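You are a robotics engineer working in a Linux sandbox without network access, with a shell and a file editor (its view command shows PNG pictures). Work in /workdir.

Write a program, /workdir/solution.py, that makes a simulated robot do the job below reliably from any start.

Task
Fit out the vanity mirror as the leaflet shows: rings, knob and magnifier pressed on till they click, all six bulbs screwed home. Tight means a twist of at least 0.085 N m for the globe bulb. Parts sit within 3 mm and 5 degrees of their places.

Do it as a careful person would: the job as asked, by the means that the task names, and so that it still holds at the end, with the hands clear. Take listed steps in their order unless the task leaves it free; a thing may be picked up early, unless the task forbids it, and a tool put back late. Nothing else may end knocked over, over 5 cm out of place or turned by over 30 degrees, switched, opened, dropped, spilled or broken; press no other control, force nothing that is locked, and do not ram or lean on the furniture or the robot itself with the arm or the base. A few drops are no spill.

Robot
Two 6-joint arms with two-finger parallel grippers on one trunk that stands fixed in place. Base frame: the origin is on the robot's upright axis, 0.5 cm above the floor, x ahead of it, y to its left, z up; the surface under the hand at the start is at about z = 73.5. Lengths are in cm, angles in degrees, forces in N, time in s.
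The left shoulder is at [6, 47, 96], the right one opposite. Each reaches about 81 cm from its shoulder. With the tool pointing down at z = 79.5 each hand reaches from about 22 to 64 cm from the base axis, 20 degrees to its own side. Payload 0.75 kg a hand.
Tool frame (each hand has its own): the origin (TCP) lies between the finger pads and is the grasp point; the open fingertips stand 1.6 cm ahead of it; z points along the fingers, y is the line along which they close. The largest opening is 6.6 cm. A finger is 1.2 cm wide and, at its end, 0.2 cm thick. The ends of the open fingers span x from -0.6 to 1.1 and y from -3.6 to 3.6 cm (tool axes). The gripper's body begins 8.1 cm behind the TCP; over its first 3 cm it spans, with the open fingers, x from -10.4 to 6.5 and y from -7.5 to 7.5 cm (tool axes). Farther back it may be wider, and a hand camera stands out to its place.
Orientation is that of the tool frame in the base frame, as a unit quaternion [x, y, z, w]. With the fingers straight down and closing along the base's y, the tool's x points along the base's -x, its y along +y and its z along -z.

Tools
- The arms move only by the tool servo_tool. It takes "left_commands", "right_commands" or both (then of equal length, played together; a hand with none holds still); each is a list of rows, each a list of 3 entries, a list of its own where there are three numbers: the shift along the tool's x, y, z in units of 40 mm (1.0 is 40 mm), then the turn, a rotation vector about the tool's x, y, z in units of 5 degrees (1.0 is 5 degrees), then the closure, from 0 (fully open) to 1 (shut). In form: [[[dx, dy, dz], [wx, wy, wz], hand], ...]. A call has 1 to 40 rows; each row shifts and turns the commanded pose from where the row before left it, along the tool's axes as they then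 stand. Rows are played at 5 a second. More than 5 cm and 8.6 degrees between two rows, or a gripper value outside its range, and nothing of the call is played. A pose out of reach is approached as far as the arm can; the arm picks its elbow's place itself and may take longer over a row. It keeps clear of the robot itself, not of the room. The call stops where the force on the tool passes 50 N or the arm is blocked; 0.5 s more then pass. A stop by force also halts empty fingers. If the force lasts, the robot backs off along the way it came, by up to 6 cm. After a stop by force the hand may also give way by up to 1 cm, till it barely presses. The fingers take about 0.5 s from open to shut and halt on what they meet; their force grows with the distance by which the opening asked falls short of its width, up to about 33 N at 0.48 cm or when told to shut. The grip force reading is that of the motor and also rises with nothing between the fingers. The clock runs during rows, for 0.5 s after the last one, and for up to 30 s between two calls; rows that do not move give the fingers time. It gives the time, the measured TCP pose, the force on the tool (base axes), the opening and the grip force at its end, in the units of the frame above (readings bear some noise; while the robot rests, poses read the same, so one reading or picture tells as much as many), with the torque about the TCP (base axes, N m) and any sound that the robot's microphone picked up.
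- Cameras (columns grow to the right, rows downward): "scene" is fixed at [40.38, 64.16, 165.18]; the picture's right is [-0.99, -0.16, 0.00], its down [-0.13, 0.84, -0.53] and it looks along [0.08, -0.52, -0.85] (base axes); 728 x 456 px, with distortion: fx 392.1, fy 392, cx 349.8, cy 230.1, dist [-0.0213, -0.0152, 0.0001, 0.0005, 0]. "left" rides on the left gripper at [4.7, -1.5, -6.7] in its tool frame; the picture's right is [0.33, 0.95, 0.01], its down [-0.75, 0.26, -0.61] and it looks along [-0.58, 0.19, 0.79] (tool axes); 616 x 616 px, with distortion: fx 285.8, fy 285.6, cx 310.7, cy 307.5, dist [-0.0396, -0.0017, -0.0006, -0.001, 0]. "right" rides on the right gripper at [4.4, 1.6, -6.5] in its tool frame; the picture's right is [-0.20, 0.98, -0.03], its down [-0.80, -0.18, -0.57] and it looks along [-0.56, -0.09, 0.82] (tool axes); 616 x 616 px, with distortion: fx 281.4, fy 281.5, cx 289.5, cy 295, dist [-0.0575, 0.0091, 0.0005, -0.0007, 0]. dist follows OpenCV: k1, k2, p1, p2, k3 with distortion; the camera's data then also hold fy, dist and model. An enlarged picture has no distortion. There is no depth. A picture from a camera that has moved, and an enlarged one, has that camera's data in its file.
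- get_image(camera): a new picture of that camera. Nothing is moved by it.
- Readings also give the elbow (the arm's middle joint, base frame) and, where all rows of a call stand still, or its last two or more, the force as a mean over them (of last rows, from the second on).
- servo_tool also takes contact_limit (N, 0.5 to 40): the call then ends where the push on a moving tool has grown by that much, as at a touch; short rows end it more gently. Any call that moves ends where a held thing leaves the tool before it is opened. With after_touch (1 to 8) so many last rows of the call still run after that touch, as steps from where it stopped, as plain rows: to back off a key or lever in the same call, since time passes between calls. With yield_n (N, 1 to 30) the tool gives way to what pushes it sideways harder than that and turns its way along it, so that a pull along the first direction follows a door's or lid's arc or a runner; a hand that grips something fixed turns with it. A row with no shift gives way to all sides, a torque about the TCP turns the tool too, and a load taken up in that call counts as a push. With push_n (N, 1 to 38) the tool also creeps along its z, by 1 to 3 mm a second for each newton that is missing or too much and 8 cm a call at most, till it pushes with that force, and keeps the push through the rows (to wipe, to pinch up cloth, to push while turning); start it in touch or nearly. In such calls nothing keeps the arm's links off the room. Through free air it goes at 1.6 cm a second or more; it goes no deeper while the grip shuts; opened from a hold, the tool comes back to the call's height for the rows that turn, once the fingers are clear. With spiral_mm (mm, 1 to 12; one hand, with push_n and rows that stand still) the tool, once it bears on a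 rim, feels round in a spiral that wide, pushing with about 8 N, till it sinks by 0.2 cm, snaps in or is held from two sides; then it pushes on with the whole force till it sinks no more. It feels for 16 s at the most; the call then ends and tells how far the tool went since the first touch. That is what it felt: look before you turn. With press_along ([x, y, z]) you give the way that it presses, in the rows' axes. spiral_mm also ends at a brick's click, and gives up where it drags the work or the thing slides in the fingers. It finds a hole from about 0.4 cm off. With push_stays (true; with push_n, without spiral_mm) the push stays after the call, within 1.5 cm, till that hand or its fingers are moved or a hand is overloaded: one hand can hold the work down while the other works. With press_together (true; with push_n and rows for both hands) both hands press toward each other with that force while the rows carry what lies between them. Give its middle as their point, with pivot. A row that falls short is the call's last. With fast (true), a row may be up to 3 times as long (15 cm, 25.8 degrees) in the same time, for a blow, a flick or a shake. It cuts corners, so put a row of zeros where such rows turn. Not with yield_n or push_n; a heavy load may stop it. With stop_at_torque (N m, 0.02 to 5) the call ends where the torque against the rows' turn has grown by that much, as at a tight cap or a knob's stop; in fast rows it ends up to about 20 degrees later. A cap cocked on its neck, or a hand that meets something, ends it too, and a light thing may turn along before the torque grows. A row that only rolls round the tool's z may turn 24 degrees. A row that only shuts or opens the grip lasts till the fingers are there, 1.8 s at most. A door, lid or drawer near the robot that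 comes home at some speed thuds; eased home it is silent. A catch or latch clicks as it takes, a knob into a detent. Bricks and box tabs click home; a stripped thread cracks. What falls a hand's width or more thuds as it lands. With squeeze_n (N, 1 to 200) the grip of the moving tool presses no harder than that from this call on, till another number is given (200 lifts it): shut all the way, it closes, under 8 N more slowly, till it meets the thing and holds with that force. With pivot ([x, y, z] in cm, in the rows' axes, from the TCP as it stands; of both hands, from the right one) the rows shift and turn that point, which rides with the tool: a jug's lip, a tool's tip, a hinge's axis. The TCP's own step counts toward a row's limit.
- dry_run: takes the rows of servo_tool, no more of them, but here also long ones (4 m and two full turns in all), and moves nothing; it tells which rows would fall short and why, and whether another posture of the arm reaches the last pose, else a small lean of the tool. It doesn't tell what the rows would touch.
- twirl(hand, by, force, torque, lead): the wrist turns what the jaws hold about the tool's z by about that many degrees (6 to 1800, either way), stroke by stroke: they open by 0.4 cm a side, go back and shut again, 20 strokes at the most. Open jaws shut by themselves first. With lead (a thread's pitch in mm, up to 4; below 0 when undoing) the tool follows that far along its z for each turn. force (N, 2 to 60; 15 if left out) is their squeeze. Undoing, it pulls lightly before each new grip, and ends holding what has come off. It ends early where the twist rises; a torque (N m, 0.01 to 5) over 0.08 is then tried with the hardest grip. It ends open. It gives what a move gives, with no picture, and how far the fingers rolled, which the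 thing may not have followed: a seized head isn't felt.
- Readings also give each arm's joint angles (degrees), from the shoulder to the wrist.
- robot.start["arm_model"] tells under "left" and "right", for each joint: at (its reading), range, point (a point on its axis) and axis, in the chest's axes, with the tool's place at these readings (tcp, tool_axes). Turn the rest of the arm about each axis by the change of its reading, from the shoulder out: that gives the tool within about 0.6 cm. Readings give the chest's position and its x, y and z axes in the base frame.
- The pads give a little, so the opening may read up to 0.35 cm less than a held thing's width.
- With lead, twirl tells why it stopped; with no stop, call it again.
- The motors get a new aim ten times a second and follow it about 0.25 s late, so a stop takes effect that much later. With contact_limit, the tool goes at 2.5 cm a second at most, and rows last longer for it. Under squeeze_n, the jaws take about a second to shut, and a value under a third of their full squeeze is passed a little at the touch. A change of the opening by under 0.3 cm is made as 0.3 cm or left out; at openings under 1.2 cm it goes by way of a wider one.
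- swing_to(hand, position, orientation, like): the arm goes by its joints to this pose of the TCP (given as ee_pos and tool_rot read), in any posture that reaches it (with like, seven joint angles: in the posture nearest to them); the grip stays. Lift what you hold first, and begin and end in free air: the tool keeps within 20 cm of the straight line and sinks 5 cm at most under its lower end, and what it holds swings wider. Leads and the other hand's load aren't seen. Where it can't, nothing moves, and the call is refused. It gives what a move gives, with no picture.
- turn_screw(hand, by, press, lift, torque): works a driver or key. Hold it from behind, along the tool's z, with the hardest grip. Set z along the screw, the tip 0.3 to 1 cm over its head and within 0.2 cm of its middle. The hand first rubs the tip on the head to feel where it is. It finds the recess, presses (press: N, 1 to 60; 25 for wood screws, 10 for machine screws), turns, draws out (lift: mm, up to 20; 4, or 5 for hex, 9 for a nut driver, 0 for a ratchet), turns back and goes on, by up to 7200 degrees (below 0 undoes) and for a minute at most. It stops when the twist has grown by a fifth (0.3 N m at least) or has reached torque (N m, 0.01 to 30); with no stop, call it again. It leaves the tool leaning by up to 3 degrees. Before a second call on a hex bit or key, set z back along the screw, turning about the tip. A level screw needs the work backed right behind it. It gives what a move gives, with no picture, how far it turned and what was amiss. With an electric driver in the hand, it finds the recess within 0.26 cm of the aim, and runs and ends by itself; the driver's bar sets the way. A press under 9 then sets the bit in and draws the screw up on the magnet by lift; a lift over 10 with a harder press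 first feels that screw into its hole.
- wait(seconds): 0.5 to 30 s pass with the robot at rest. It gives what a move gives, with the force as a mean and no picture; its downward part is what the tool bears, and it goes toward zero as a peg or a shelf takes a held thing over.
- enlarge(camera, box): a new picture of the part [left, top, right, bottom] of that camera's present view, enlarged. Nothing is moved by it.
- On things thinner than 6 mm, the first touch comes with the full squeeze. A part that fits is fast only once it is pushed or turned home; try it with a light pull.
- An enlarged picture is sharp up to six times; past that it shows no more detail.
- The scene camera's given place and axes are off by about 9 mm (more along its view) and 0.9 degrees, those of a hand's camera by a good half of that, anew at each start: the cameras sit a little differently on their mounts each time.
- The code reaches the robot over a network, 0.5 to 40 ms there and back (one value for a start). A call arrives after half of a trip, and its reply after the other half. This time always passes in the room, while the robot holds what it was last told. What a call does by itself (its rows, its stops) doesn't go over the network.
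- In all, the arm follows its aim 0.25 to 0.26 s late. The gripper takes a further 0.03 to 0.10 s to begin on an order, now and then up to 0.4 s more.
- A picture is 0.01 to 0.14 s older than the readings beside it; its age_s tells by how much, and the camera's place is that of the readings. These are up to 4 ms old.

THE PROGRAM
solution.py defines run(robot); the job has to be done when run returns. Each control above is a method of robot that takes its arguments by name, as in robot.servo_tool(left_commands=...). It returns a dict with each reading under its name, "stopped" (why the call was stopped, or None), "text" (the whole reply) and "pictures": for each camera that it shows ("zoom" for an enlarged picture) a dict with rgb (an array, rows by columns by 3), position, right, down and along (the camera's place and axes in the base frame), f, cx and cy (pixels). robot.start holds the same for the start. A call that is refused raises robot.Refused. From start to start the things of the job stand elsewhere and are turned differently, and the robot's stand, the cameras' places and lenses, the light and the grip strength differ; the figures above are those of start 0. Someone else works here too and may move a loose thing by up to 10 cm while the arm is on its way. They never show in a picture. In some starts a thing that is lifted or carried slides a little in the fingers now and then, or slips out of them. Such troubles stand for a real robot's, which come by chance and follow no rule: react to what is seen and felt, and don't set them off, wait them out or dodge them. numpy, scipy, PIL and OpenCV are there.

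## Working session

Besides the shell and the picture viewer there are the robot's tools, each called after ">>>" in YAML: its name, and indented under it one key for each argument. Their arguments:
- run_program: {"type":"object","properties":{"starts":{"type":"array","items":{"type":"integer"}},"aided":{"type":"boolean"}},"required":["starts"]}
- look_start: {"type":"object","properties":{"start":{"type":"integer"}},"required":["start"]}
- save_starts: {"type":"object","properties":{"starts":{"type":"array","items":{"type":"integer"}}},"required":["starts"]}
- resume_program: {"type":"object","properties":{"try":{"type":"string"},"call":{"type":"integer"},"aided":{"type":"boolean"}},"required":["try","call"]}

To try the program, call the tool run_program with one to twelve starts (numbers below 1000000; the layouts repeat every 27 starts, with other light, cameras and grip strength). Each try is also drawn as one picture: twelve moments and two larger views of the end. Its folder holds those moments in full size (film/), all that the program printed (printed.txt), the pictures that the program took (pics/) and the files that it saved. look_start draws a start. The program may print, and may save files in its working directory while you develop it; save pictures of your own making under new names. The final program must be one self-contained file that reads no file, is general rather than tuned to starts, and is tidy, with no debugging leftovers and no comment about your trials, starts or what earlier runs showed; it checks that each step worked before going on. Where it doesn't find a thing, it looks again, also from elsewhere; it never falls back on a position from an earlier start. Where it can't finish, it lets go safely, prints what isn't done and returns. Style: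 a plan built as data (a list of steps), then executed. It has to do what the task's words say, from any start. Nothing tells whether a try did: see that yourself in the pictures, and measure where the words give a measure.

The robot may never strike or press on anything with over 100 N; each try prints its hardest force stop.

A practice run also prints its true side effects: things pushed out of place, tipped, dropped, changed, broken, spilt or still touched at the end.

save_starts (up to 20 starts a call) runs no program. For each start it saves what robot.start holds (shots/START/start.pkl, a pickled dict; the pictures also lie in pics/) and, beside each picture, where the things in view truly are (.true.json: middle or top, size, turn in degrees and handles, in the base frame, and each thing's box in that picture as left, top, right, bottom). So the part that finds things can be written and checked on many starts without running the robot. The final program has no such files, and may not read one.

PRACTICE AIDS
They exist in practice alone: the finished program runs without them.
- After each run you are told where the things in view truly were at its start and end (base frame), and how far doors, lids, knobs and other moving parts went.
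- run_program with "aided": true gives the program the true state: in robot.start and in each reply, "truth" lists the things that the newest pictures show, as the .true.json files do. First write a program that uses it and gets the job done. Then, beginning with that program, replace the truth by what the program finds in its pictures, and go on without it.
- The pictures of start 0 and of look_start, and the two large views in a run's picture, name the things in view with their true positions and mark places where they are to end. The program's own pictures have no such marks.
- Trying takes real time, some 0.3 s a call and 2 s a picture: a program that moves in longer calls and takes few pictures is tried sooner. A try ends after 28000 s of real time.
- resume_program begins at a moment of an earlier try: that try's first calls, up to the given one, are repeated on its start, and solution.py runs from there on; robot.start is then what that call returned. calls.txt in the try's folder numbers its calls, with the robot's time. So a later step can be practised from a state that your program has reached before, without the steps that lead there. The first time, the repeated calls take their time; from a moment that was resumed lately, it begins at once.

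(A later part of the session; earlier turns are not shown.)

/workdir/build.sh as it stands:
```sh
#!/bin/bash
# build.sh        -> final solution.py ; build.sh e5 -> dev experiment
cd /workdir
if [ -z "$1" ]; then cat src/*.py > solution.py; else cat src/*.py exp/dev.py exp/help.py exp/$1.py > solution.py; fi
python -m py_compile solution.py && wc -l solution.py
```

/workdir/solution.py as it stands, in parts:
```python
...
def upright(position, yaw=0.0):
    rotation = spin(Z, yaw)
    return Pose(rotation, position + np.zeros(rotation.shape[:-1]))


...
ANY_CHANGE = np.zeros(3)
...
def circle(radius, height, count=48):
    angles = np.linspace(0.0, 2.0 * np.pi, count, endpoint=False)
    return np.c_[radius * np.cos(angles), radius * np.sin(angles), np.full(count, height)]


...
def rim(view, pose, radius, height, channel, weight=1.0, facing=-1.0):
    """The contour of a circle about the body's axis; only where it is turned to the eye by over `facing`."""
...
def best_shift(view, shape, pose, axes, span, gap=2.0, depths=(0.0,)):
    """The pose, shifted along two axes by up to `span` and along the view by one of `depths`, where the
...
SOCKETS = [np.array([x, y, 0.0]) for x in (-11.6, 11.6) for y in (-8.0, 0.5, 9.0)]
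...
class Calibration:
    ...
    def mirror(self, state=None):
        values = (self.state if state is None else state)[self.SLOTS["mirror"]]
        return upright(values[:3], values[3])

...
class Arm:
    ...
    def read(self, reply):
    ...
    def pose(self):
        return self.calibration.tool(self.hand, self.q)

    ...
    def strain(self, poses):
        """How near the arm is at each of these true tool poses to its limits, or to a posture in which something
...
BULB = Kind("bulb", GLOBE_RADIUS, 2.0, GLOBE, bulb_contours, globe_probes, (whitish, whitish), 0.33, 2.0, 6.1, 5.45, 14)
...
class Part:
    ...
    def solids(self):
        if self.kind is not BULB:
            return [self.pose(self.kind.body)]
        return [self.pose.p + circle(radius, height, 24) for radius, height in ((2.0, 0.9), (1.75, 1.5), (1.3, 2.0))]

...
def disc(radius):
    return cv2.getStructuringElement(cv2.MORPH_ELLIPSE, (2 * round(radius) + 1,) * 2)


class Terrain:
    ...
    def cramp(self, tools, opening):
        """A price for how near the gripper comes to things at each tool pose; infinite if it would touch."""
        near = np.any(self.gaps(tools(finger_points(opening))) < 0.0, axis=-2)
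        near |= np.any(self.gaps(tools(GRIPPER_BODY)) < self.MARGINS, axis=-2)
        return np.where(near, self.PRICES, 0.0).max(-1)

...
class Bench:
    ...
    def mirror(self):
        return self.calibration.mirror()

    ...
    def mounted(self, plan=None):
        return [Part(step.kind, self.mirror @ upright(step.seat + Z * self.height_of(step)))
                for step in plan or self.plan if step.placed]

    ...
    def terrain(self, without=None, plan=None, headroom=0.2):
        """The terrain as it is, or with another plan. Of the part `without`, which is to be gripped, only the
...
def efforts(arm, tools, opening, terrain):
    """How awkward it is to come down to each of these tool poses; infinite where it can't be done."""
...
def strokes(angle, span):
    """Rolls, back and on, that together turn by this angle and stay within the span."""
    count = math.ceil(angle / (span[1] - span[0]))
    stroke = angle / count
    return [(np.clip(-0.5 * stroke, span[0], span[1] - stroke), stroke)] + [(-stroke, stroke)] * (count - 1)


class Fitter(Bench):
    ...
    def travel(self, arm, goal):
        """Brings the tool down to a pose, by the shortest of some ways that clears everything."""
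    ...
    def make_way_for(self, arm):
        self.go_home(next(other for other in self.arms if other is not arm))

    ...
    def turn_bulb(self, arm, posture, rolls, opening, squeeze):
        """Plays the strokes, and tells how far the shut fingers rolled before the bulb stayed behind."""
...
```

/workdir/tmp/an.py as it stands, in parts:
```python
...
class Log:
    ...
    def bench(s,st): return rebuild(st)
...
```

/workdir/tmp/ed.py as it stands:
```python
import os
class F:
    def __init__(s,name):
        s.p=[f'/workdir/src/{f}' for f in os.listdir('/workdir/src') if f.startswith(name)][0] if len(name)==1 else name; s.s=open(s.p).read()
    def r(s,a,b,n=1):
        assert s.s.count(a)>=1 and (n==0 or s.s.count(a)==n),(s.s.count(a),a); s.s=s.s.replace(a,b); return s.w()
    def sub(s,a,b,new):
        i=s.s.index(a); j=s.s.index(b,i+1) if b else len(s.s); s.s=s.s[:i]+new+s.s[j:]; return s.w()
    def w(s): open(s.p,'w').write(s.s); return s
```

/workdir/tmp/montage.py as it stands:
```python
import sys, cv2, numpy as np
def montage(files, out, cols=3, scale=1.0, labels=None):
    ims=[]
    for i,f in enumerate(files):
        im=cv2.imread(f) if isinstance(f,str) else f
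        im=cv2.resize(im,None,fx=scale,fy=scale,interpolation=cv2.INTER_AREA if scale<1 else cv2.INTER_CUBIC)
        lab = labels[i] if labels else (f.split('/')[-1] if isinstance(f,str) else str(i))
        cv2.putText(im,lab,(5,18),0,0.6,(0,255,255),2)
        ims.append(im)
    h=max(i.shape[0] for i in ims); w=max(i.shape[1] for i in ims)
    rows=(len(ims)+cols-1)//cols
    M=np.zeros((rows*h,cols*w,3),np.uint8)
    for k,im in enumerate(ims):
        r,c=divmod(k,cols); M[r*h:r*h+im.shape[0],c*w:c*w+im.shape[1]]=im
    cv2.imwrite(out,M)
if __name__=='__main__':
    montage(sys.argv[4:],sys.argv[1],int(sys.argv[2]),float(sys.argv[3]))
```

```bash
cd /workdir && awk 'length>120 {print FILENAME": "FNR": "length": "$0}' src/*.py; cat src/c_shapes.py src/d_calibration.py
```

```text
src/c_shapes.py: 83: 124:         return whole + rim(view, pose, 1.9, 1.0, ANY_CHANGE, facing=0.3) + rim(view, pose, 1.9, 0.0, ANY_CHANGE, facing=0.3)
src/f_search.py: 148: 125:     return np.tile(wall, (1, 2, 1)), np.hstack([top[:, None] + (kind.radius - 0.9) * rays, wall - 2.2 * Z + 0.5 * rays]), top
src/g_bench.py: 169: 124:             starts = [best_shift(view, shape, expected @ upright(np.zeros(3), yaw), [X, Y], 2.0, 3.0) for yaw in (0, -3, 3)]
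src/g_bench.py: 259: 122:         _, labels, stats, _ = cv2.connectedComponentsWithStats(cv2.morphologyEx(np.uint8(green), cv2.MORPH_OPEN, disc(2)))
src/g_bench.py: 271: 123:         for points in [self.mirror(seat + circle(2.0, 0.0)) for seat in SOCKETS] + [p.solids()[0] for p in self.mounted()]:
src/h_routes.py: 128: 124:                 costs = price + efforts(arm, part.pose @ holds, self.kind.opening, self.bench.terrain(part, plan, headroom))
src/i_fitter.py: 70: 123:         self.travel(arm, min(lookouts, key=lambda pose: np.isinf(arm.strain(pose)) or pose.p[2] < lookouts[-1].p[2] - 0.5))
src/i_fitter.py: 331: 123:                 back, on = (np.argmax(np.isinf(np.r_[side, np.inf])) for side in (costs[k, middle::-1], costs[k, middle:]))
src/i_fitter.py: 332: 122:                 span, stroke = (rolls[middle - back + 1], rolls[middle + on - 1]), tools[k, middle - back + 1:middle + on]
src/i_fitter.py: 335: 125:                     opening = max([BULB.opening] + [wide for wide in (5.7, 6.2) if terrain.cramp(stroke, wide).max() <= 2.0])
src/i_fitter.py: 372: 124:             rolled = upright_share * self.turn_bulb(arm, way_in[-1], strokes(angle / upright_share, span), opening, squeeze)


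# ---------------------------------------------------------------- shapes

FULL_OPENING, TIP_AHEAD = 6.6, 1.6

# The mirror's frame lies in the middle of its top face; the pegs are on the side of negative y.
PLATE_HALF, PLATE_HEIGHT, PLATE_ROUNDING = (15.0, 13.5), 2.6, 0.4
SOCKETS = [np.array([x, y, 0.0]) for x in (-11.6, 11.6) for y in (-8.0, 0.5, 9.0)]
SOCKET_RADIUS, SOCKET_HEIGHT = 1.0, 1.6
THICK_PEG, THIN_PEG, PEG_HEIGHT = np.array([-3.5, -10.0, 0.0]), np.array([4.0, -10.0, 0.0]), 1.0
SOCKET_BODY = lathe((SOCKET_RADIUS, 0.0), (SOCKET_RADIUS, SOCKET_HEIGHT))
PLATE_TOP = np.transpose(combinations((-PLATE_HALF[0], PLATE_HALF[0]), (-PLATE_HALF[1], PLATE_HALF[1]), (0.0,)))
GLASS_CORNERS = np.array([[-8.3, -6.4, 0.0], [8.3, -6.4, 0.0], [8.3, 12.2, 0.0], [-8.3, 12.2, 0.0]])


def finger_corners(sign, opening):
    """The two corners of a fingertip, and the way their edges run for each cm toward the wrist."""
    face = sign * opening / 2.0
    near, far = np.array([0.945, face + sign * 0.02, TIP_AHEAD]), np.array([-0.095, face, TIP_AHEAD])
    return near, far, np.array([0.192, sign * 0.46, -1.0]), np.array([-0.341, sign * 0.09, -1.0])


def open_fingers(view, tool):
    contours = []
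    for sign in (-1.0, 1.0):
        near, far, near_edge, far_edge = finger_corners(sign, FULL_OPENING)
        inside = np.array([0.0, sign * 3.9, 0.5])
        for points in (segment(near + 0.35 * near_edge, near + 2.6 * near_edge, 14),
                       segment(far + 0.35 * far_edge, far + 3.1 * far_edge, 14),
                       segment(0.65 * near + 0.35 * far, 0.12 * near + 0.88 * far, 6)):
            contours += curve(view, tool, points, points - inside, GREY)
    return contours


def cover_fingers(view, tool, opening):
    for sign in (-1.0, 1.0):
        near, far, near_edge, far_edge = finger_corners(sign, opening)
        back = np.linspace(0.0, 9.0, 10)[:, None]
        view.cover(tool(np.r_[near + back * near_edge, far + back * far_edge]))
        knuckle = [[x, near[1] + sign * y, z] for x, y, z in
                   ((1.8, 0.3, -2.0), (1.9, 2.6, -2.0), (1.0, 4.2, -2.2), (2.4, 0.3, -6.0), (2.4, 4.0, -6.0),
                    (-2.5, 4.5, -6.0), (-2.5, 0.8, -6.0))]
        view.cover(tool(knuckle))


def plate_contours(view, pose):
    """The plate's rounded rim and the edges of its glass."""
    eye = pose.inverse()(view.pose.p)
    contours = []
    for axis, other in ((0, 1), (1, 0)):
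        for sign in (-1.0, 1.0):
            outward, along = sign * np.eye(3)[axis], np.eye(3)[other]
            facing = eye @ outward > PLATE_HALF[axis]
            height = 0.6 - PLATE_HEIGHT if facing else -PLATE_ROUNDING
            core = outward * (PLATE_HALF[axis] - PLATE_ROUNDING) + Z * height
            grazing = unit(np.cross(along, eye - core))
            grazing *= np.sign(grazing @ outward)
            reach = along * (PLATE_HALF[other] - 1.0)
            points = segment(core - reach, core + reach, 64) + PLATE_ROUNDING * grazing
            contours += curve(view, pose, points, grazing, -RED, 0.2 if facing else 0.7)
    for start, end in zip(GLASS_CORNERS, np.roll(GLASS_CORNERS, -1, axis=0)):
        points = segment(start, end, 46)[1:-1]
        contours += curve(view, pose, points, np.cross(unit(end - start), Z), ANY_CHANGE, 0.5)
    return contours


# The frame of a ring, the knob or the magnifier lies in the middle of its under side.
RING_BODY = lathe((1.9, 0.0), (1.9, 1.0), (1.6, 1.3))
KNOB_BODY = lathe((1.3, 0.0), (1.3, 1.65), (1.15, 1.8))
MAGNIFIER_BODY = lathe((2.7, 0.0), (2.7, 1.38), (2.58, 1.5))


def ring_contours(view, pose):
    """The edges of a ring's top; its wall mirrors the table."""
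    return (outline(view, pose, lathe((1.9, 1.0), (1.6, 1.3)), ANY_CHANGE) + rim(view, pose, 1.03, 1.3, ANY_CHANGE)
            + rim(view, pose, 1.6, 1.3, ANY_CHANGE, 0.5, facing=0.0))


def raised_ring_contours(view, pose):
    whole = outline(view, pose, RING_BODY, ANY_CHANGE)
    if pose.inverse()(view.pose.p)[2] < 2.0:
        return whole + rim(view, pose, 1.9, 1.0, ANY_CHANGE, facing=0.3) + rim(view, pose, 1.9, 0.0, ANY_CHANGE, facing=0.3)
    return ring_contours(view, pose) + [c.only(c.points[:, 2] < 0.9) for c in whole]


def knob_contours(view, pose):
    return outline(view, pose, KNOB_BODY, GREEN) + rim(view, pose, 1.15, 1.8, ANY_CHANGE, 0.2, facing=0.3)


def magnifier_contours(view, pose):
    wall = [c.only(c.points[:, 2] < 1.3) for c in outline(view, pose, MAGNIFIER_BODY, GREEN)]
    top = [c.only(c.points[:, 2] >= 1.3) for c in outline(view, pose, MAGNIFIER_BODY, ANY_CHANGE, 0.5)]
    return wall + top + rim(view, pose, 2.46, 1.5, ANY_CHANGE)


# A bulb's frame lies in the middle of its globe, with the thread along negative z.
GLOBE_RADIUS = 1.99
NECK, THREAD = lathe((1.12, -1.65), (0.85, -2.6)), lathe((0.67, -2.6), (0.67, -4.1), (0.3, -4.5))
GLOBE = lathe(*((GLOBE_RADIUS * math.cos(a), GLOBE_RADIUS * math.sin(a)) for a in np.linspace(-1.3, 1.3, 7)), count=24)


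def globe_contours(view, pose, channel=ANY_CHANGE):
    eye = pose.inverse()(view.pose.p)
    share = min(GLOBE_RADIUS / norm(eye), 0.9)
    points = GLOBE_RADIUS * circle(math.sqrt(1.0 - share ** 2), share, 48) @ turn_between(Z, eye).T
    points = np.r_[points[-1:], points, points[:1]]
    return [c.only(c.points[:, 2] > -1.45) for c in curve(view, pose, points, points, channel)]


def base_contours(view, pose):
    """The outlines of a bulb's neck and thread, where the bulb itself doesn't hide them."""
    eye = pose.inverse()(view.pose.p)

    def beside_globe(points):
        rays = points - eye
        return np.linalg.norm(np.cross(rays, eye), axis=1) > (GLOBE_RADIUS + 0.1) * np.linalg.norm(rays, axis=1)

    contours = [c.only(beside_globe(c.points) & (c.points[:, 2] < -1.7) & (np.maximum(c.points[:, 2], eye[2]) > -2.59))
                for c in outline(view, pose, NECK, ANY_CHANGE)]
    return contours + [c.only(beside_globe(c.points) & (c.points[:, 2] < -3.0))
                       for c in outline(view, pose, THREAD, ANY_CHANGE, 0.3)]


def bulb_contours(view, pose):
    return globe_contours(view, pose) + base_contours(view, pose)


def finger_points(opening):
    """Points on the fingers' outside."""
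    return np.array([[x, sign * (opening / 2.0 + y), TIP_AHEAD - back]
                     for back in (0.0, 0.8, 1.7, 2.8, 4.2, 5.8, 7.5) for sign in (-1.0, 1.0)
                     for x in (max(-0.1 - 0.34 * back, -2.5), 0.95 + 0.19 * back)
                     for y in (0.0, min(0.2 + 0.46 * back, 3.6))])


def box_points(*spans):
    """Points on the outside of a box, about 2.5 cm apart."""
    points = np.transpose(combinations(*(np.linspace(low, high, round((high - low) / 2.5) + 1) for low, high in spans)))
    return points[np.any((points == points.min(0)) | (points == points.max(0)), axis=1)]


# The gripper's rail, its bracket, its linkage, the camera and the wrist.
GRIPPER_BODY = np.concatenate([box_points((-2.8, 2.8), (-7.8, 7.8), (-9.5, -6.8)),
                               box_points((-10.7, -5.0), (-3.4, 3.4), (-12.5, -7.8)),
                               box_points((4.5, 6.8), (-6.0, 6.0), (-11.0, -7.8)),
                               box_points((3.6, 5.8), (-2.6, 2.6), (-7.8, -6.0)),
                               np.transpose(combinations((-3.8, 0.0, 3.8), (-3.8, 0.0, 3.8), (-15.0, -19.0, -23.5)))])


# ---------------------------------------------------------------- calibration

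class Calibration:
    """A Kalman filter over the mirror's place and over what each arm's readings miss: the joints' zero
    points, their sag, and how the tool and the shoulder sit."""

    ARM_SPREAD = [2.0] * 6 + [0.3] * 4 + [0.1] * 3 + [0.4] * 3 + [0.4] * 3 + [0.3] * 3
    SLOTS = {"left": slice(0, 22), "right": slice(22, 44), "mirror": slice(44, 48)}
    VIEW_NOISE = spread([0.025] * 3, [0.07] * 3)

    def __init__(self):
        self.state = np.zeros(48)
        self.covariance = spread(self.ARM_SPREAD, self.ARM_SPREAD, np.ones(4))

    def joint_errors(self, hand, q, state):
        values = state[self.SLOTS[hand]]
        angles = np.radians([q[..., 1] + ELBOW_OFFSET, q[..., 1] + q[..., 2] - 90.0, q[..., 3], q[..., 4]])
        (sin_lift, sin_pitch, sin_roll, sin_bend), (_, cos_pitch, cos_roll, cos_bend) = np.sin(angles), np.cos(angles)
        elbow_load = cos_pitch + 0.4 * (cos_pitch * cos_bend - sin_pitch * sin_bend * cos_roll)
        loads = [0.6 * (sin_lift + elbow_load), elbow_load, cos_pitch * sin_roll * sin_bend,
                 cos_pitch * cos_bend * cos_roll - sin_pitch * sin_bend]
        return values[:6] + (np.stack(loads, -1) * values[6:10]) @ np.eye(6)[1:5]

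    def mountings(self, hand, state):
        """How the tool sits on the wrist, and the arm on the trunk."""
        values = state[self.SLOTS[hand]]
        root, tilt = shoulder(hand), turn(values[19:22])
        return Pose(turn(values[13:16]), values[10:13]), Pose(tilt, root + values[16:19] - tilt @ root)

    def tool(self, hand, q, state=None):
        """Where the tool truly is at these joint readings."""
        state = self.state if state is None else state
        tool, base = self.mountings(hand, state)
        return base @ forward(hand, q + self.joint_errors(hand, q, state)) @ tool

    def joints(self, hand, pose):
        """The joint readings at which the tool truly has this pose; NaN if out of reach."""
        tool, base = self.mountings(hand, self.state)
        q = inverse(hand, base.inverse() @ pose @ tool.inverse())
        return q - self.joint_errors(hand, q, self.state)

    def mirror(self, state=None):
        values = (self.state if state is None else state)[self.SLOTS["mirror"]]
        return upright(values[:3], values[3])

    def place_mirror(self, pose, deviations):
        slots = self.SLOTS["mirror"]
        self.state[slots] = np.r_[pose.p, heading(pose.R[:, 0])]
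        self.covariance[slots, :] = self.covariance[:, slots] = 0.0
        self.covariance[slots, slots] = spread(deviations)

    def loosen_mirror(self, shift, yaw):
        slots = self.SLOTS["mirror"]
        self.covariance[slots, slots] += spread(shift, shift, 0.0, yaw)

    def slopes(self, hand, q):
        """How the mirror, as seen from the tool, moves with each value of the state."""
        tool, mirror = self.tool(hand, q), self.mirror()
        return np.array([mirror.step_to(tool @ self.tool(hand, q, nudged).inverse() @ self.mirror(nudged))
                         for nudged in self.state + 1e-3 * np.eye(48)]).T * 1e3

    def expectation(self, hand, q):
        """The covariance of the mirror's pose in a picture taken at these readings."""
        slopes = self.slopes(hand, q)
        return slopes @ self.covariance @ slopes.T + self.view_noise(hand, q)

    def view_noise(self, hand, q):
        lever = np.eye(6)
        lever[:3, 3:] = np.radians(np.cross(np.eye(3), self.mirror().p - self.tool(hand, q).p)).T
        return lever @ self.VIEW_NOISE @ lever.T

    def learn(self, hand, q, fit):
        """Takes in a fit of the mirror to a picture whose camera was placed by the present state."""
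        seen = self.tool(hand, q).inverse() @ fit.pose
        noise, before = 4.0 * fit.covariance + self.view_noise(hand, q), self.state.copy()
        for _ in range(2):
            slopes = self.slopes(hand, q)
            miss = self.mirror().step_to(self.tool(hand, q) @ seen) + slopes @ (self.state - before)
            gain = np.linalg.solve(slopes @ self.covariance @ slopes.T + noise, slopes @ self.covariance).T
            self.state = before + gain @ miss
        self.covariance = self.covariance - gain @ slopes @ self.covariance
        self.covariance = 0.5 * (self.covariance + self.covariance.T)
```

```bash
cd /workdir && python - <<'E'
exec(open('/workdir/tmp/ed.py').read())
F('c').r('''        return whole + rim(view, pose, 1.9, 1.0, ANY_CHANGE, facing=0.3) + rim(view, pose, 1.9, 0.0, ANY_CHANGE, facing=0.3)
''','''        return whole + [c for height in (1.0, 0.0) for c in rim(view, pose, 1.9, height, ANY_CHANGE, facing=0.3)]
''')
F('f').r('''    return np.tile(wall, (1, 2, 1)), np.hstack([top[:, None] + (kind.radius - 0.9) * rays, wall - 2.2 * Z + 0.5 * rays]), top
''','''    beside = np.hstack([top[:, None] + (kind.radius - 0.9) * rays, wall - 2.2 * Z + 0.5 * rays])
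    return np.tile(wall, (1, 2, 1)), beside, top
''')
F('g').r('''            starts = [best_shift(view, shape, expected @ upright(np.zeros(3), yaw), [X, Y], 2.0, 3.0) for yaw in (0, -3, 3)]
''','''            turned = [expected @ upright(np.zeros(3), yaw) for yaw in (0, -3, 3)]
            starts = [best_shift(view, shape, pose, [X, Y], 2.0, 3.0) for pose in turned]
''').r('''        _, labels, stats, _ = cv2.connectedComponentsWithStats(cv2.morphologyEx(np.uint8(green), cv2.MORPH_OPEN, disc(2)))
''','''        patches = cv2.morphologyEx(np.uint8(green), cv2.MORPH_OPEN, disc(2))
        _, labels, stats, _ = cv2.connectedComponentsWithStats(patches)
''').r('''        for points in [self.mirror(seat + circle(2.0, 0.0)) for seat in SOCKETS] + [p.solids()[0] for p in self.mounted()]:
''','''        seats = [self.mirror(socket + circle(2.0, 0.0)) for socket in SOCKETS]
        for points in seats + [part.solids()[0] for part in self.mounted()]:
''')
F('h').r('''                costs = price + efforts(arm, part.pose @ holds, self.kind.opening, self.bench.terrain(part, plan, headroom))
''','''                terrain = self.bench.terrain(part, plan, headroom)
                costs = price + efforts(arm, part.pose @ holds, self.kind.opening, terrain)
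''')
F('i').r('''        self.make_way_for(arm)
        self.travel(arm, min(lookouts, key=lambda pose: np.isinf(arm.strain(pose)) or pose.p[2] < lookouts[-1].p[2] - 0.5))
''','''        lookout = min(lookouts, key=lambda pose: np.isinf(arm.strain(pose)) or pose.p[2] < lookouts[-1].p[2] - 0.5)
        self.make_way_for(arm)
        self.travel(arm, lookout)
''').r('''                back, on = (np.argmax(np.isinf(np.r_[side, np.inf])) for side in (costs[k, middle::-1], costs[k, middle:]))
                span, stroke = (rolls[middle - back + 1], rolls[middle + on - 1]), tools[k, middle - back + 1:middle + on]
''','''                first = middle - leading(np.isfinite(costs[k, middle - 1::-1]))
                last = middle + leading(np.isfinite(costs[k, middle + 1:]))
                span, stroke = (rolls[first], rolls[last]), tools[k, first:last + 1]
''').r('''                    opening = max([BULB.opening] + [wide for wide in (5.7, 6.2) if terrain.cramp(stroke, wide).max() <= 2.0])
''','''                    roomy = [wide for wide in (5.7, 6.2) if terrain.cramp(stroke, wide).max() <= 2.0]
                    opening = max(roomy, default=BULB.opening)
''').r('''        count = np.argmin(np.r_[costs[1:] < costs[0] + 4.5, False])
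''','''        count = leading(costs[1:] < costs[0] + 4.5)
''')
F('a').r('''def combinations(*ranges):''','''def leading(flags):
    """How many of these flags are true before the first that isn't."""
    return int(np.argmin(np.r_[flags, False]))


def combinations(*ranges):''')
E
./build.sh; awk 'length>120' solution.py | wc -l; python - <<'E'
import numpy as np,sys
sys.path.insert(0,'/workdir'); import solution as S
rng=np.random.default_rng(0); middle=28
for _ in range(2000):
    c=np.where(rng.random(57)<rng.choice([0,.03,.3]),np.inf,1.0); c[middle]=1
    back,on=(np.argmax(np.isinf(np.r_[side,np.inf])) for side in (c[middle::-1],c[middle:]))
    assert middle-back+1==middle-S.leading(np.isfinite(c[middle-1::-1])) and middle+on-1==middle+S.leading(np.isfinite(c[middle+1:]))
print('ok',S.BULB.opening)
E
cp solution.py bak/solution_ctx12a.py; rm -rf bak/src_ctx12a; cp -r src bak/src_ctx12a
```

```text
2207 solution.py
1
ok 5.18
```

```bash
cd /workdir && python - <<'E'
exec(open('/workdir/tmp/ed.py').read())
F('i').r('''            rolled = upright_share * self.turn_bulb(arm, way_in[-1], strokes(angle / upright_share, span), opening, squeeze)
''','''            rolls = strokes(angle / upright_share, span)
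            rolled = upright_share * self.turn_bulb(arm, way_in[-1], rolls, opening, squeeze)
''')
E
./build.sh; awk 'length>120' solution.py | wc -l; cp solution.py bak/solution_ctx12a.py; rm -rf bak/src_ctx12a; cp -r src bak/src_ctx12a; md5sum solution.py
```

```text
2208 solution.py
0
9a723eadf370a0d35a64f399e6952600  solution.py
```

>>> run_program:
  starts: [491,492,493,494,495,496,497,498,499,500,501,502]

```text
start 491: the program ran to its end; ended at 1766 s after 973 calls; force stops 0; side effects: none; picture: runs/064_start491/film.png
truly, at the start (base frame, cm): vanity mirror middle [43.3, 13.4, 77.0], turned 5.0 degrees; trim ring middle [56.1, -9.0, 75.5], turned 125.0 degrees; trim ring middle [49.4, -20.0, 75.5], turned -72.0 degrees; trim ring middle [43.6, -22.4, 75.5], turned 108.0 degrees; trim ring middle [39.5, -15.9, 75.5], turned -101.0 degrees; trim ring middle [56.8, -17.2, 75.5], turned 20.0 degrees; trim ring middle [62.6, -28.1, 75.5], turned 81.0 degrees; globe bulb middle [27.6, 36.9, 76.5], turned -155.0 degrees; globe bulb middle [29.1, 53.5, 76.5], turned 122.0 degrees; globe bulb middle [65.1, 37.3, 76.4], turned -147.0 degrees; globe bulb middle [37.1, 31.0, 76.5], turned -103.0 degrees; globe bulb middle [44.7, 53.5, 76.5], turned -49.0 degrees; globe bulb middle [64.8, 32.7, 76.4], turned 173.0 degrees; dimmer knob middle [46.6, -28.7, 75.7], turned -113.0 degrees; magnifying mirror middle [40.8, -4.6, 75.6], turned -50.0 degrees; bulb rack middle [42.6, 39.6, 75.9], turned -89.0 degrees
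truly, at the end (base frame, cm): vanity mirror middle [42.3, 14.3, 77.0], turned 1.0 degrees; trim ring middle [30.7, 14.5, 78.1], turned 155.0 degrees; trim ring middle [53.7, 23.5, 78.1], turned -136.0 degrees; trim ring middle [53.9, 15.0, 78.1], turned 31.0 degrees; trim ring middle [54.1, 6.5, 78.1], turned 31.0 degrees; trim ring middle [30.5, 23.0, 78.1], turned 78.0 degrees; globe bulb middle [53.7, 23.5, 80.8], turned -17.0 degrees; globe bulb middle [54.1, 6.5, 80.8], turned 115.0 degrees; globe bulb middle [30.5, 23.0, 80.8], turned -3.0 degrees; globe bulb middle [53.9, 15.0, 80.8], turned -2.0 degrees; globe bulb middle [30.7, 14.5, 80.8], turned -23.0 degrees; dimmer knob middle [46.5, 4.4, 78.4], turned 48.0 degrees; magnifying mirror middle [39.0, 4.2, 78.2], turned 97.0 degrees; bulb rack middle [42.6, 39.6, 75.9], turned -89.0 degrees
The mirror is fitted out.

start 492: the program ran to its end; ended at 1694 s after 990 calls; force stops 1, the hardest at 56 N; side effects: none; picture: runs/064_start492/film.png
truly, at the start (base frame, cm): vanity mirror middle [44.7, 4.1, 76.5], turned -84.0 degrees; trim ring middle [65.9, -8.2, 75.1], turned -158.0 degrees; trim ring middle [47.5, -33.4, 75.1], turned 174.0 degrees; trim ring middle [58.5, -17.8, 75.1], turned 6.0 degrees; trim ring middle [49.3, -17.5, 75.1], turned -103.0 degrees; trim ring middle [57.3, -26.7, 75.1], turned 111.0 degrees; trim ring middle [38.9, -19.8, 75.1], turned 80.0 degrees; globe bulb middle [47.6, 44.4, 76.0], turned 31.0 degrees; globe bulb middle [62.5, 28.9, 76.0], turned -161.0 degrees; globe bulb middle [28.1, 38.8, 76.0], turned 155.0 degrees; globe bulb middle [41.0, 42.9, 76.0], turned -90.0 degrees; globe bulb middle [25.4, 14.9, 76.0], turned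 -53.0 degrees; globe bulb middle [55.0, 45.8, 76.0], turned 80.0 degrees; dimmer knob middle [32.0, -27.7, 75.3], turned -109.0 degrees; magnifying mirror middle [35.1, -33.1, 75.2], turned -46.0 degrees; bulb rack middle [41.3, 31.1, 75.5], turned -83.0 degrees
truly, at the end (base frame, cm): vanity mirror middle [44.1, 4.5, 76.5], turned -83.0 degrees; trim ring middle [54.4, -6.0, 77.7], turned -117.0 degrees; trim ring middle [43.3, 16.1, 77.7], turned -16.0 degrees; trim ring middle [34.8, 15.1, 77.7], turned 65.0 degrees; trim ring middle [37.5, -8.0, 77.7], turned -87.0 degrees; trim ring middle [51.7, 17.0, 77.7], turned 110.0 degrees; trim ring middle [46.0, -7.0, 77.7], turned 110.0 degrees; globe bulb middle [46.0, -7.0, 80.3], turned 60.0 degrees; globe bulb middle [37.5, -8.0, 80.3], turned 91.0 degrees; globe bulb middle [54.4, -6.0, 80.3], turned 61.0 degrees; globe bulb middle [43.3, 16.1, 80.3], turned 4.0 degrees; globe bulb middle [34.8, 15.1, 80.3], turned -15.0 degrees; globe bulb middle [51.7, 17.0, 80.3], turned -13.0 degrees; dimmer knob middle [34.7, -0.7, 77.9], turned 13.0 degrees; magnifying mirror middle [33.8, 6.8, 77.8], turned 76.0 degrees; bulb rack middle [41.3, 31.1, 75.5], turned -83.0 degrees
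Setback: the ring did not click
The mirror is fitted out.

start 493: the program ran to its end; ended at 1910 s after 1080 calls; force stops 0; side effects: none; picture: runs/064_start493/film.png
truly, at the start (base frame, cm): 
truly, at the end (base frame, cm): 
Setback: the magnifier is no longer where it was
The mirror is fitted out.

start 494: the program ran to its end; ended at 1932 s after 1121 calls; force stops 0; side effects: none; picture: runs/064_start494/film.png
truly, at the start (base frame, cm): vanity mirror middle [45.7, 7.4, 76.9], turned -87.0 degrees; trim ring middle [69.3, -22.5, 75.5], turned 160.0 degrees; trim ring middle [50.0, -16.1, 75.5], turned 26.0 degrees; trim ring middle [37.2, -13.8, 75.5], turned 145.0 degrees; trim ring middle [63.8, -19.9, 75.5], turned -163.0 degrees; trim ring middle [46.0, -30.9, 75.5], turned 158.0 degrees; trim ring middle [32.7, -27.9, 75.5], turned -20.0 degrees; globe bulb middle [68.5, 33.4, 76.3], turned 12.0 degrees; globe bulb middle [29.6, 27.3, 76.3], turned 115.0 degrees; globe bulb middle [35.3, 52.4, 76.3], turned 87.0 degrees; globe bulb middle [58.3, 47.3, 76.4], turned -69.0 degrees; globe bulb middle [31.1, 38.5, 76.4], turned -8.0 degrees; globe bulb middle [29.4, 43.8, 76.3], turned 137.0 degrees; dimmer knob middle [28.3, 5.5, 75.7], turned -116.0 degrees; magnifying mirror middle [64.1, 6.6, 75.6], turned -77.0 degrees; bulb rack middle [44.1, 35.9, 75.9], turned -89.0 degrees
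truly, at the end (base frame, cm): vanity mirror middle [45.4, 7.4, 76.9], turned -87.0 degrees; trim ring middle [36.7, 18.5, 78.1], turned -96.0 degrees; trim ring middle [46.6, -4.1, 78.1], turned -77.0 degrees; trim ring middle [45.2, 19.0, 78.1], turned -46.0 degrees; trim ring middle [55.1, -3.6, 78.1], turned 54.0 degrees; trim ring middle [53.7, 19.5, 78.1], turned -138.0 degrees; globe bulb middle [45.2, 19.0, 80.7], turned 18.0 degrees; globe bulb middle [46.6, -4.1, 80.7], turned 90.0 degrees; globe bulb middle [55.1, -3.6, 80.7], turned 61.0 degrees; globe bulb middle [38.1, -4.6, 80.7], turned 107.0 degrees; globe bulb middle [36.7, 18.5, 80.7], turned -15.0 degrees; globe bulb middle [53.7, 19.5, 80.7], turned -14.0 degrees; dimmer knob middle [35.6, 2.8, 78.3], turned 155.0 degrees; magnifying mirror middle [35.2, 10.3, 78.2], turned -2.0 degrees; bulb rack middle [44.1, 35.9, 75.9], turned -89.0 degrees
Setback: the knob is no longer where it was
Setback: the ring sits badly in the fingers
The mirror is fitted out.

start 495: the program ran to its end; ended at 1597 s after 894 calls; force stops 0; side effects: none; picture: runs/064_start495/film.png
truly, at the start (base frame, cm): vanity mirror middle [48.5, 0.6, 76.5], turned -92.0 degrees; trim ring middle [64.6, -32.5, 75.1], turned -48.0 degrees; trim ring middle [55.4, -24.6, 75.1], turned 141.0 degrees; trim ring middle [52.4, -34.2, 75.1], turned -6.0 degrees; trim ring middle [31.0, -26.4, 75.1], turned -128.0 degrees; trim ring middle [34.9, -43.5, 75.1], turned -174.0 degrees; trim ring middle [38.5, -26.8, 75.1], turned -127.0 degrees; globe bulb middle [60.3, 24.0, 75.9], turned -17.0 degrees; globe bulb middle [55.3, 41.2, 76.0], turned 96.0 degrees; globe bulb middle [42.8, 38.9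, 75.9], turned -154.0 degrees; globe bulb middle [29.1, 33.7, 76.0], turned -24.0 degrees; globe bulb middle [29.2, 24.2, 76.0], turned -3.0 degrees; globe bulb middle [60.6, 32.0, 75.9], turned 174.0 degrees; dimmer knob middle [29.1, 6.0, 75.3], turned 154.0 degrees; magnifying mirror middle [43.7, -33.8, 75.2], turned -130.0 degrees; bulb rack middle [43.4, 28.9, 75.5], turned -86.0 degrees
truly, at the end (base frame, cm): vanity mirror middle [48.1, 0.5, 76.5], turned -93.0 degrees; trim ring middle [40.7, 12.5, 77.7], turned 9.0 degrees; trim ring middle [48.1, -11.1, 77.7], turned 155.0 degrees; trim ring middle [39.6, -10.7, 77.7], turned 9.0 degrees; trim ring middle [57.7, 11.7, 77.7], turned 51.0 degrees; trim ring middle [49.2, 12.1, 77.7], turned 18.0 degrees; trim ring middle [56.5, -11.5, 77.7], turned -13.0 degrees; globe bulb middle [40.7, 12.5, 80.3], turned -15.0 degrees; globe bulb middle [49.2, 12.1, 80.3], turned 0.0 degrees; globe bulb middle [56.5, -11.5, 80.3], turned 177.0 degrees; globe bulb middle [57.7, 11.7, 80.3], turned 30.0 degrees; globe bulb middle [39.6, -10.7, 80.3], turned 76.0 degrees; globe bulb middle [48.1, -11.1, 80.3], turned 58.0 degrees; dimmer knob middle [37.9, -3.0, 77.9], turned 159.0 degrees; magnifying mirror middle [38.3, 4.5, 77.8], turned 35.0 degrees; bulb rack middle [43.4, 28.9, 75.5], turned -86.0 degrees
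The mirror is fitted out.

start 496: the program ran to its end; ended at 1705 s after 990 calls; force stops 0; side effects: none; picture: runs/064_start496/film.png
truly, at the start (base frame, cm): vanity mirror middle [43.6, 0.3, 76.3], turned -95.0 degrees; trim ring middle [60.9, -3.8, 74.9], turned 77.0 degrees; trim ring middle [27.9, -36.2, 74.9], turned -95.0 degrees; trim ring middle [48.4, -19.9, 74.9], turned 91.0 degrees; trim ring middle [41.7, -37.6, 74.9], turned -46.0 degrees; trim ring middle [56.2, -22.6, 74.9], turned -112.0 degrees; globe bulb middle [39.3, 41.7, 75.7], turned 27.0 degrees; globe bulb middle [55.8, 43.7, 75.7], turned -29.0 degrees; globe bulb middle [70.8, 30.3, 75.7], turned 164.0 degrees; globe bulb middle [35.1, 22.1, 75.8], turned 158.0 degrees; globe bulb middle [67.7, 15.2, 75.7], turned 0.0 degrees; globe bulb middle [53.3, 18.1, 75.7], turned 90.0 degrees; dimmer knob middle [27.9, -28.8, 75.1], turned -3.0 degrees; magnifying mirror middle [32.0, -19.6, 75.0], turned 165.0 degrees; bulb rack middle [50.9, 28.9, 75.3], turned -90.0 degrees
truly, at the end (base frame, cm): vanity mirror middle [42.7, 0.2, 76.3], turned -97.0 degrees; trim ring middle [50.3, -12.4, 77.5], turned -170.0 degrees; trim ring middle [36.1, 12.6, 77.5], turned 168.0 degrees; trim ring middle [41.8, -11.4, 77.5], turned 149.0 degrees; trim ring middle [44.5, 11.6, 77.5], turned -152.0 degrees; trim ring middle [33.4, -10.4, 77.5], turned -159.0 degrees; trim ring middle [53.0, 10.6, 77.5], turned -133.0 degrees; globe bulb middle [41.8, -11.4, 80.1], turned 75.0 degrees; globe bulb middle [50.3, -12.4, 80.1], turned 59.0 degrees; globe bulb middle [44.5, 11.6, 80.1], turned 18.0 degrees; globe bulb middle [33.4, -10.4, 80.1], turned 76.0 degrees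; globe bulb middle [36.1, 12.6, 80.1], turned -13.0 degrees; globe bulb middle [53.0, 10.6, 80.1], turned 0.0 degrees; magnifying mirror middle [33.2, 4.8, 77.6], turned -152.0 degrees; bulb rack middle [50.9, 28.9, 75.3], turned -90.0 degrees
Setback: the magnifier is no longer where it was
The mirror is fitted out.

start 497: the program ran to its end; ended at 1722 s after 962 calls; force stops 0; side effects: none; picture: runs/064_start497/film.png
truly, at the start (base frame, cm): 
truly, at the end (base frame, cm): 
The mirror is fitted out.

start 498: the program ran to its end; ended at 1947 s after 1095 calls; force stops 0; side effects: none; picture: runs/064_start498/film.png
truly, at the start (base frame, cm): vanity mirror middle [43.3, -9.2, 76.7], turned -80.0 degrees; trim ring middle [35.1, -40.6, 75.3], turned 120.0 degrees; trim ring middle [50.5, -35.4, 75.3], turned -115.0 degrees; trim ring middle [40.3, -35.7, 75.3], turned 3.0 degrees; trim ring middle [59.4, -28.1, 75.3], turned 178.0 degrees; trim ring middle [69.0, -41.4, 75.3], turned 169.0 degrees; trim ring middle [56.9, -37.1, 75.3], turned 14.0 degrees; globe bulb middle [28.3, 10.8, 76.1], turned -177.0 degrees; globe bulb middle [45.2, 11.3, 76.2], turned 72.0 degrees; globe bulb middle [30.2, 33.0, 76.2], turned 15.0 degrees; globe bulb middle [60.2, 27.2, 76.1], turned 109.0 degrees; globe bulb middle [25.5, 19.1, 76.2], turned 157.0 degrees; globe bulb middle [59.4, 13.3, 76.2], turned -91.0 degrees; dimmer knob middle [34.0, -31.1, 75.5], turned 101.0 degrees; magnifying mirror middle [58.9, -50.1, 75.4], turned -15.0 degrees; bulb rack middle [39.3, 18.9, 75.7], turned -84.0 degrees
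truly, at the end (base frame, cm): vanity mirror middle [43.1, -10.4, 76.7], turned -85.0 degrees; trim ring middle [51.1, 1.8, 77.9], turned -12.0 degrees; trim ring middle [53.0, -21.3, 77.9], turned -62.0 degrees; trim ring middle [36.0, -22.6, 77.9], turned 132.0 degrees; trim ring middle [42.7, 1.2, 77.9], turned -109.0 degrees; trim ring middle [34.2, 0.5, 77.9], turned -153.0 degrees; trim ring middle [44.5, -22.0, 77.9], turned 10.0 degrees; globe bulb middle [34.2, 0.5, 80.5], turned 2.0 degrees; globe bulb middle [42.7, 1.2, 80.5], turned 3.0 degrees; globe bulb middle [53.0, -21.3, 80.5], turned -140.0 degrees; globe bulb middle [44.5, -22.0, 80.5], turned -153.0 degrees; globe bulb middle [51.1, 1.8, 80.5], turned -2.0 degrees; globe bulb middle [36.0, -22.6, 80.5], turned -168.0 degrees; dimmer knob middle [33.4, -15.2, 78.1], turned 168.0 degrees; magnifying mirror middle [32.8, -7.7, 78.0], turned -81.0 degrees; bulb rack middle [39.5, 18.7, 75.7], turned -85.0 degrees
Setback: the left arm cannot reach that far
The mirror is fitted out.

start 499: the program ran to its end; ended at 1723 s after 981 calls; force stops 0; side effects: none; picture: runs/064_start499/film.png
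truly, at the start (base frame, cm): vanity mirror middle [46.0, -2.2, 76.8], turned -95.0 degrees; trim ring middle [34.4, -21.0, 75.4], turned -147.0 degrees; trim ring middle [33.7, -28.8, 75.4], turned 178.0 degrees; trim ring middle [58.8, -24.1, 75.4], turned 128.0 degrees; trim ring middle [62.5, -32.5, 75.4], turned 144.0 degrees; trim ring middle [26.9, -34.3, 75.4], turned -32.0 degrees; trim ring middle [47.5, -41.0, 75.4], turned -110.0 degrees; globe bulb middle [33.4, 26.9, 76.4], turned 22.0 degrees; globe bulb middle [41.5, 45.6, 76.3], turned 94.0 degrees; globe bulb middle [70.6, 26.1, 76.4], turned -169.0 degrees; globe bulb middle [41.0, 39.9, 76.4], turned -123.0 degrees; globe bulb middle [52.6, 18.3, 76.4], turned -122.0 degrees; globe bulb middle [65.8, 17.3, 76.4], turned -9.0 degrees; dimmer knob middle [47.7, -24.6, 75.6], turned 167.0 degrees; magnifying mirror middle [26.9, -24.7, 75.5], turned -14.0 degrees; bulb rack middle [48.7, 28.0, 75.8], turned -97.0 degrees
truly, at the end (base frame, cm): vanity mirror middle [45.5, -2.2, 76.8], turned -95.0 degrees; trim ring middle [36.4, -13.0, 78.0], turned -30.0 degrees; trim ring middle [55.6, 8.5, 78.0], turned 103.0 degrees; trim ring middle [38.6, 10.1, 78.0], turned 97.0 degrees; trim ring middle [47.1, 9.3, 78.0], turned -123.0 degrees; trim ring middle [53.3, -14.6, 78.0], turned 55.0 degrees; globe bulb middle [53.3, -14.6, 80.6], turned -152.0 degrees; globe bulb middle [55.6, 8.5, 80.6], turned -15.0 degrees; globe bulb middle [38.6, 10.1, 80.6], turned -15.0 degrees; globe bulb middle [47.1, 9.3, 80.6], turned -29.0 degrees; dimmer knob middle [35.2, -5.2, 78.2], turned -118.0 degrees; magnifying mirror middle [35.9, 2.3, 78.1], turned 136.0 degrees; bulb rack middle [48.7, 28.0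, 75.8], turned -97.0 degrees
The mirror is fitted out.

start 500: the program ran to its end; ended at 1673 s after 954 calls; force stops 0; side effects: none; picture: runs/064_start500/film.png
truly, at the start (base frame, cm): vanity mirror middle [46.1, 2.0, 76.7], turned -93.0 degrees; trim ring middle [31.8, -27.8, 75.2], turned -63.0 degrees; trim ring middle [50.9, -38.6, 75.2], turned -4.0 degrees; trim ring middle [44.3, -40.1, 75.2], turned 27.0 degrees; trim ring middle [42.0, -21.9, 75.2], turned 15.0 degrees; trim ring middle [64.7, -13.6, 75.2], turned -56.0 degrees; trim ring middle [54.0, -28.2, 75.2], turned 166.0 degrees; globe bulb middle [37.3, 39.0, 76.3], turned -92.0 degrees; globe bulb middle [29.7, 27.7, 76.1], turned -98.0 degrees; globe bulb middle [46.7, 42.1, 76.2], turned -106.0 degrees; globe bulb middle [47.2, 22.0, 76.2], turned -104.0 degrees; globe bulb middle [60.2, 44.6, 76.1], turned -23.0 degrees; globe bulb middle [62.5, 22.4, 76.1], turned -99.0 degrees; dimmer knob middle [54.0, -20.4, 75.5], turned -101.0 degrees; magnifying mirror middle [68.6, -20.8, 75.3], turned -94.0 degrees; bulb rack middle [44.9, 30.8, 75.6], turned -90.0 degrees
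truly, at the end (base frame, cm): vanity mirror middle [44.9, 2.5, 76.7], turned -93.0 degrees; trim ring middle [44.8, -9.1, 77.9], turned -33.0 degrees; trim ring middle [54.6, 13.5, 77.9], turned 26.0 degrees; trim ring middle [36.3, -8.7, 77.9], turned 26.0 degrees; trim ring middle [46.1, 14.0, 77.9], turned 44.0 degrees; trim ring middle [37.6, 14.5, 77.9], turned -27.0 degrees; trim ring middle [53.3, -9.6, 77.9], turned -162.0 degrees; globe bulb middle [37.6, 14.5, 80.5], turned -15.0 degrees; globe bulb middle [46.1, 14.0, 80.5], turned -15.0 degrees; globe bulb middle [44.8, -9.1, 80.5], turned 44.0 degrees; globe bulb middle [54.6, 13.5, 80.5], turned 14.0 degrees; globe bulb middle [53.3, -9.6, 80.5], turned 59.0 degrees; globe bulb middle [36.3, -8.7, 80.5], turned 92.0 degrees; dimmer knob middle [34.7, -1.0, 78.1], turned -131.0 degrees; magnifying mirror middle [35.2, 6.5, 78.0], turned -80.0 degrees; bulb rack middle [44.9, 30.8, 75.6], turned -90.0 degrees
The mirror is fitted out.

start 501: the program ran to its end; ended at 2125 s after 1180 calls; force stops 0; side effects: none; picture: runs/064_start501/film.png
truly, at the start (base frame, cm): vanity mirror middle [47.4, -6.7, 75.4], turned 176.0 degrees; trim ring middle [39.9, -32.4, 74.0], turned -167.0 degrees; trim ring middle [45.8, -28.8, 74.0], turned -120.0 degrees; trim ring middle [62.5, -29.6, 74.0], turned -7.0 degrees; trim ring middle [38.1, -38.0, 74.0], turned -120.0 degrees; trim ring middle [54.0, -27.6, 74.0], turned -108.0 degrees; trim ring middle [54.7, -35.3, 74.0], turned 46.0 degrees; globe bulb middle [39.0, 12.5, 74.9], turned -104.0 degrees; globe bulb middle [51.3, 13.8, 74.8], turned -133.0 degrees; globe bulb middle [30.5, 21.2, 74.9], turned -130.0 degrees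; globe bulb middle [39.3, 20.3, 75.4], turned 64.0 degrees; globe bulb middle [44.2, 41.2, 74.9], turned -137.0 degrees; globe bulb middle [66.2, 34.4, 74.9], turned 130.0 degrees; dimmer knob middle [30.2, -29.4, 74.2], turned 162.0 degrees; magnifying mirror middle [46.1, -38.8, 74.1], turned -13.0 degrees; bulb rack middle [47.3, 27.5, 74.4], turned -93.0 degrees
truly, at the end (base frame, cm): vanity mirror middle [46.0, -6.1, 75.4], turned 175.0 degrees; trim ring middle [34.4, -5.5, 76.6], turned -169.0 degrees; trim ring middle [33.6, -14.0, 76.6], turned -135.0 degrees; trim ring middle [57.5, -7.7, 76.6], turned 5.0 degrees; trim ring middle [35.2, 2.9, 76.6], turned -115.0 degrees; trim ring middle [56.7, -16.1, 76.6], turned 55.0 degrees; trim ring middle [58.3, 0.8, 76.6], turned -44.0 degrees; globe bulb middle [33.6, -14.0, 79.2], turned 55.0 degrees; globe bulb middle [56.7, -16.1, 79.2], turned 178.0 degrees; globe bulb middle [58.3, 0.8, 79.2], turned 86.0 degrees; globe bulb middle [35.2, 2.9, 79.2], turned 90.0 degrees; globe bulb middle [57.5, -7.7, 79.2], turned 88.0 degrees; globe bulb middle [34.4, -5.5, 79.2], turned 104.0 degrees; dimmer knob middle [42.9, 4.2, 76.8], turned 42.0 degrees; magnifying mirror middle [50.4, 3.5, 76.7], turned 180.0 degrees; bulb rack middle [47.3, 27.5, 74.4], turned -93.0 degrees
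Setback: the knob is no longer where it was
The mirror is fitted out.

start 502: the program ran to its end; ended at 1668 s after 950 calls; force stops 0; side effects: none; picture: runs/064_start502/film.png
truly, at the start (base frame, cm): 
truly, at the end (base frame, cm): 
Setback: the knob is no longer where it was
The mirror is fitted out.
```

```bash
cd /workdir; cat tmp/last.py; ls runs/064_start493/film runs/064_start493/ ; ls runs/064_start493/pics | tail -4; python -c "
from PIL import Image; import glob
for f in sorted(glob.glob('runs/064_start493/film/*'))+['runs/064_start493/film.png']: print(f,Image.open(f).size)"
```

```text
import sys,glob
sys.path.insert(0,'/workdir/tmp')
from montage import montage
files=[];labels=[]
for r in sys.argv[1:]:
    p=sorted(glob.glob(f'/workdir/runs/{r}/pics/*.png'),key=lambda f:int(f.split('/')[-1].split('_')[0]))
    files.append(p[-1]);labels.append(r+' '+p[-1].split('/')[-1])
montage(files,'/workdir/tmp/last.png',3,0.8,labels)
runs/064_start493/:
calls.txt
film
film.png
pics
printed.txt
solution.py

runs/064_start493/film:
00_0s.png
01_46s.png
02_128s.png
03_180s.png
04_289s.png
05_455s.png
06_701s.png
07_915s.png
08_1131s.png
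09_1323s.png
10_1630s.png
11_1910s.png
989_left.json
989_left.png
997_left.json
997_left.png
runs/064_start493/film/00_0s.png (640, 400)
runs/064_start493/film/01_46s.png (640, 400)
runs/064_start493/film/02_128s.png (640, 400)
runs/064_start493/film/03_180s.png (640, 400)
runs/064_start493/film/04_289s.png (640, 400)
runs/064_start493/film/05_455s.png (640, 400)
runs/064_start493/film/06_701s.png (640, 400)
runs/064_start493/film/07_915s.png (640, 400)
runs/064_start493/film/08_1131s.png (640, 400)
runs/064_start493/film/09_1323s.png (640, 400)
runs/064_start493/film/10_1630s.png (640, 400)
runs/064_start493/film/11_1910s.png (640, 400)
runs/064_start493/film.png (1280, 1000)
```

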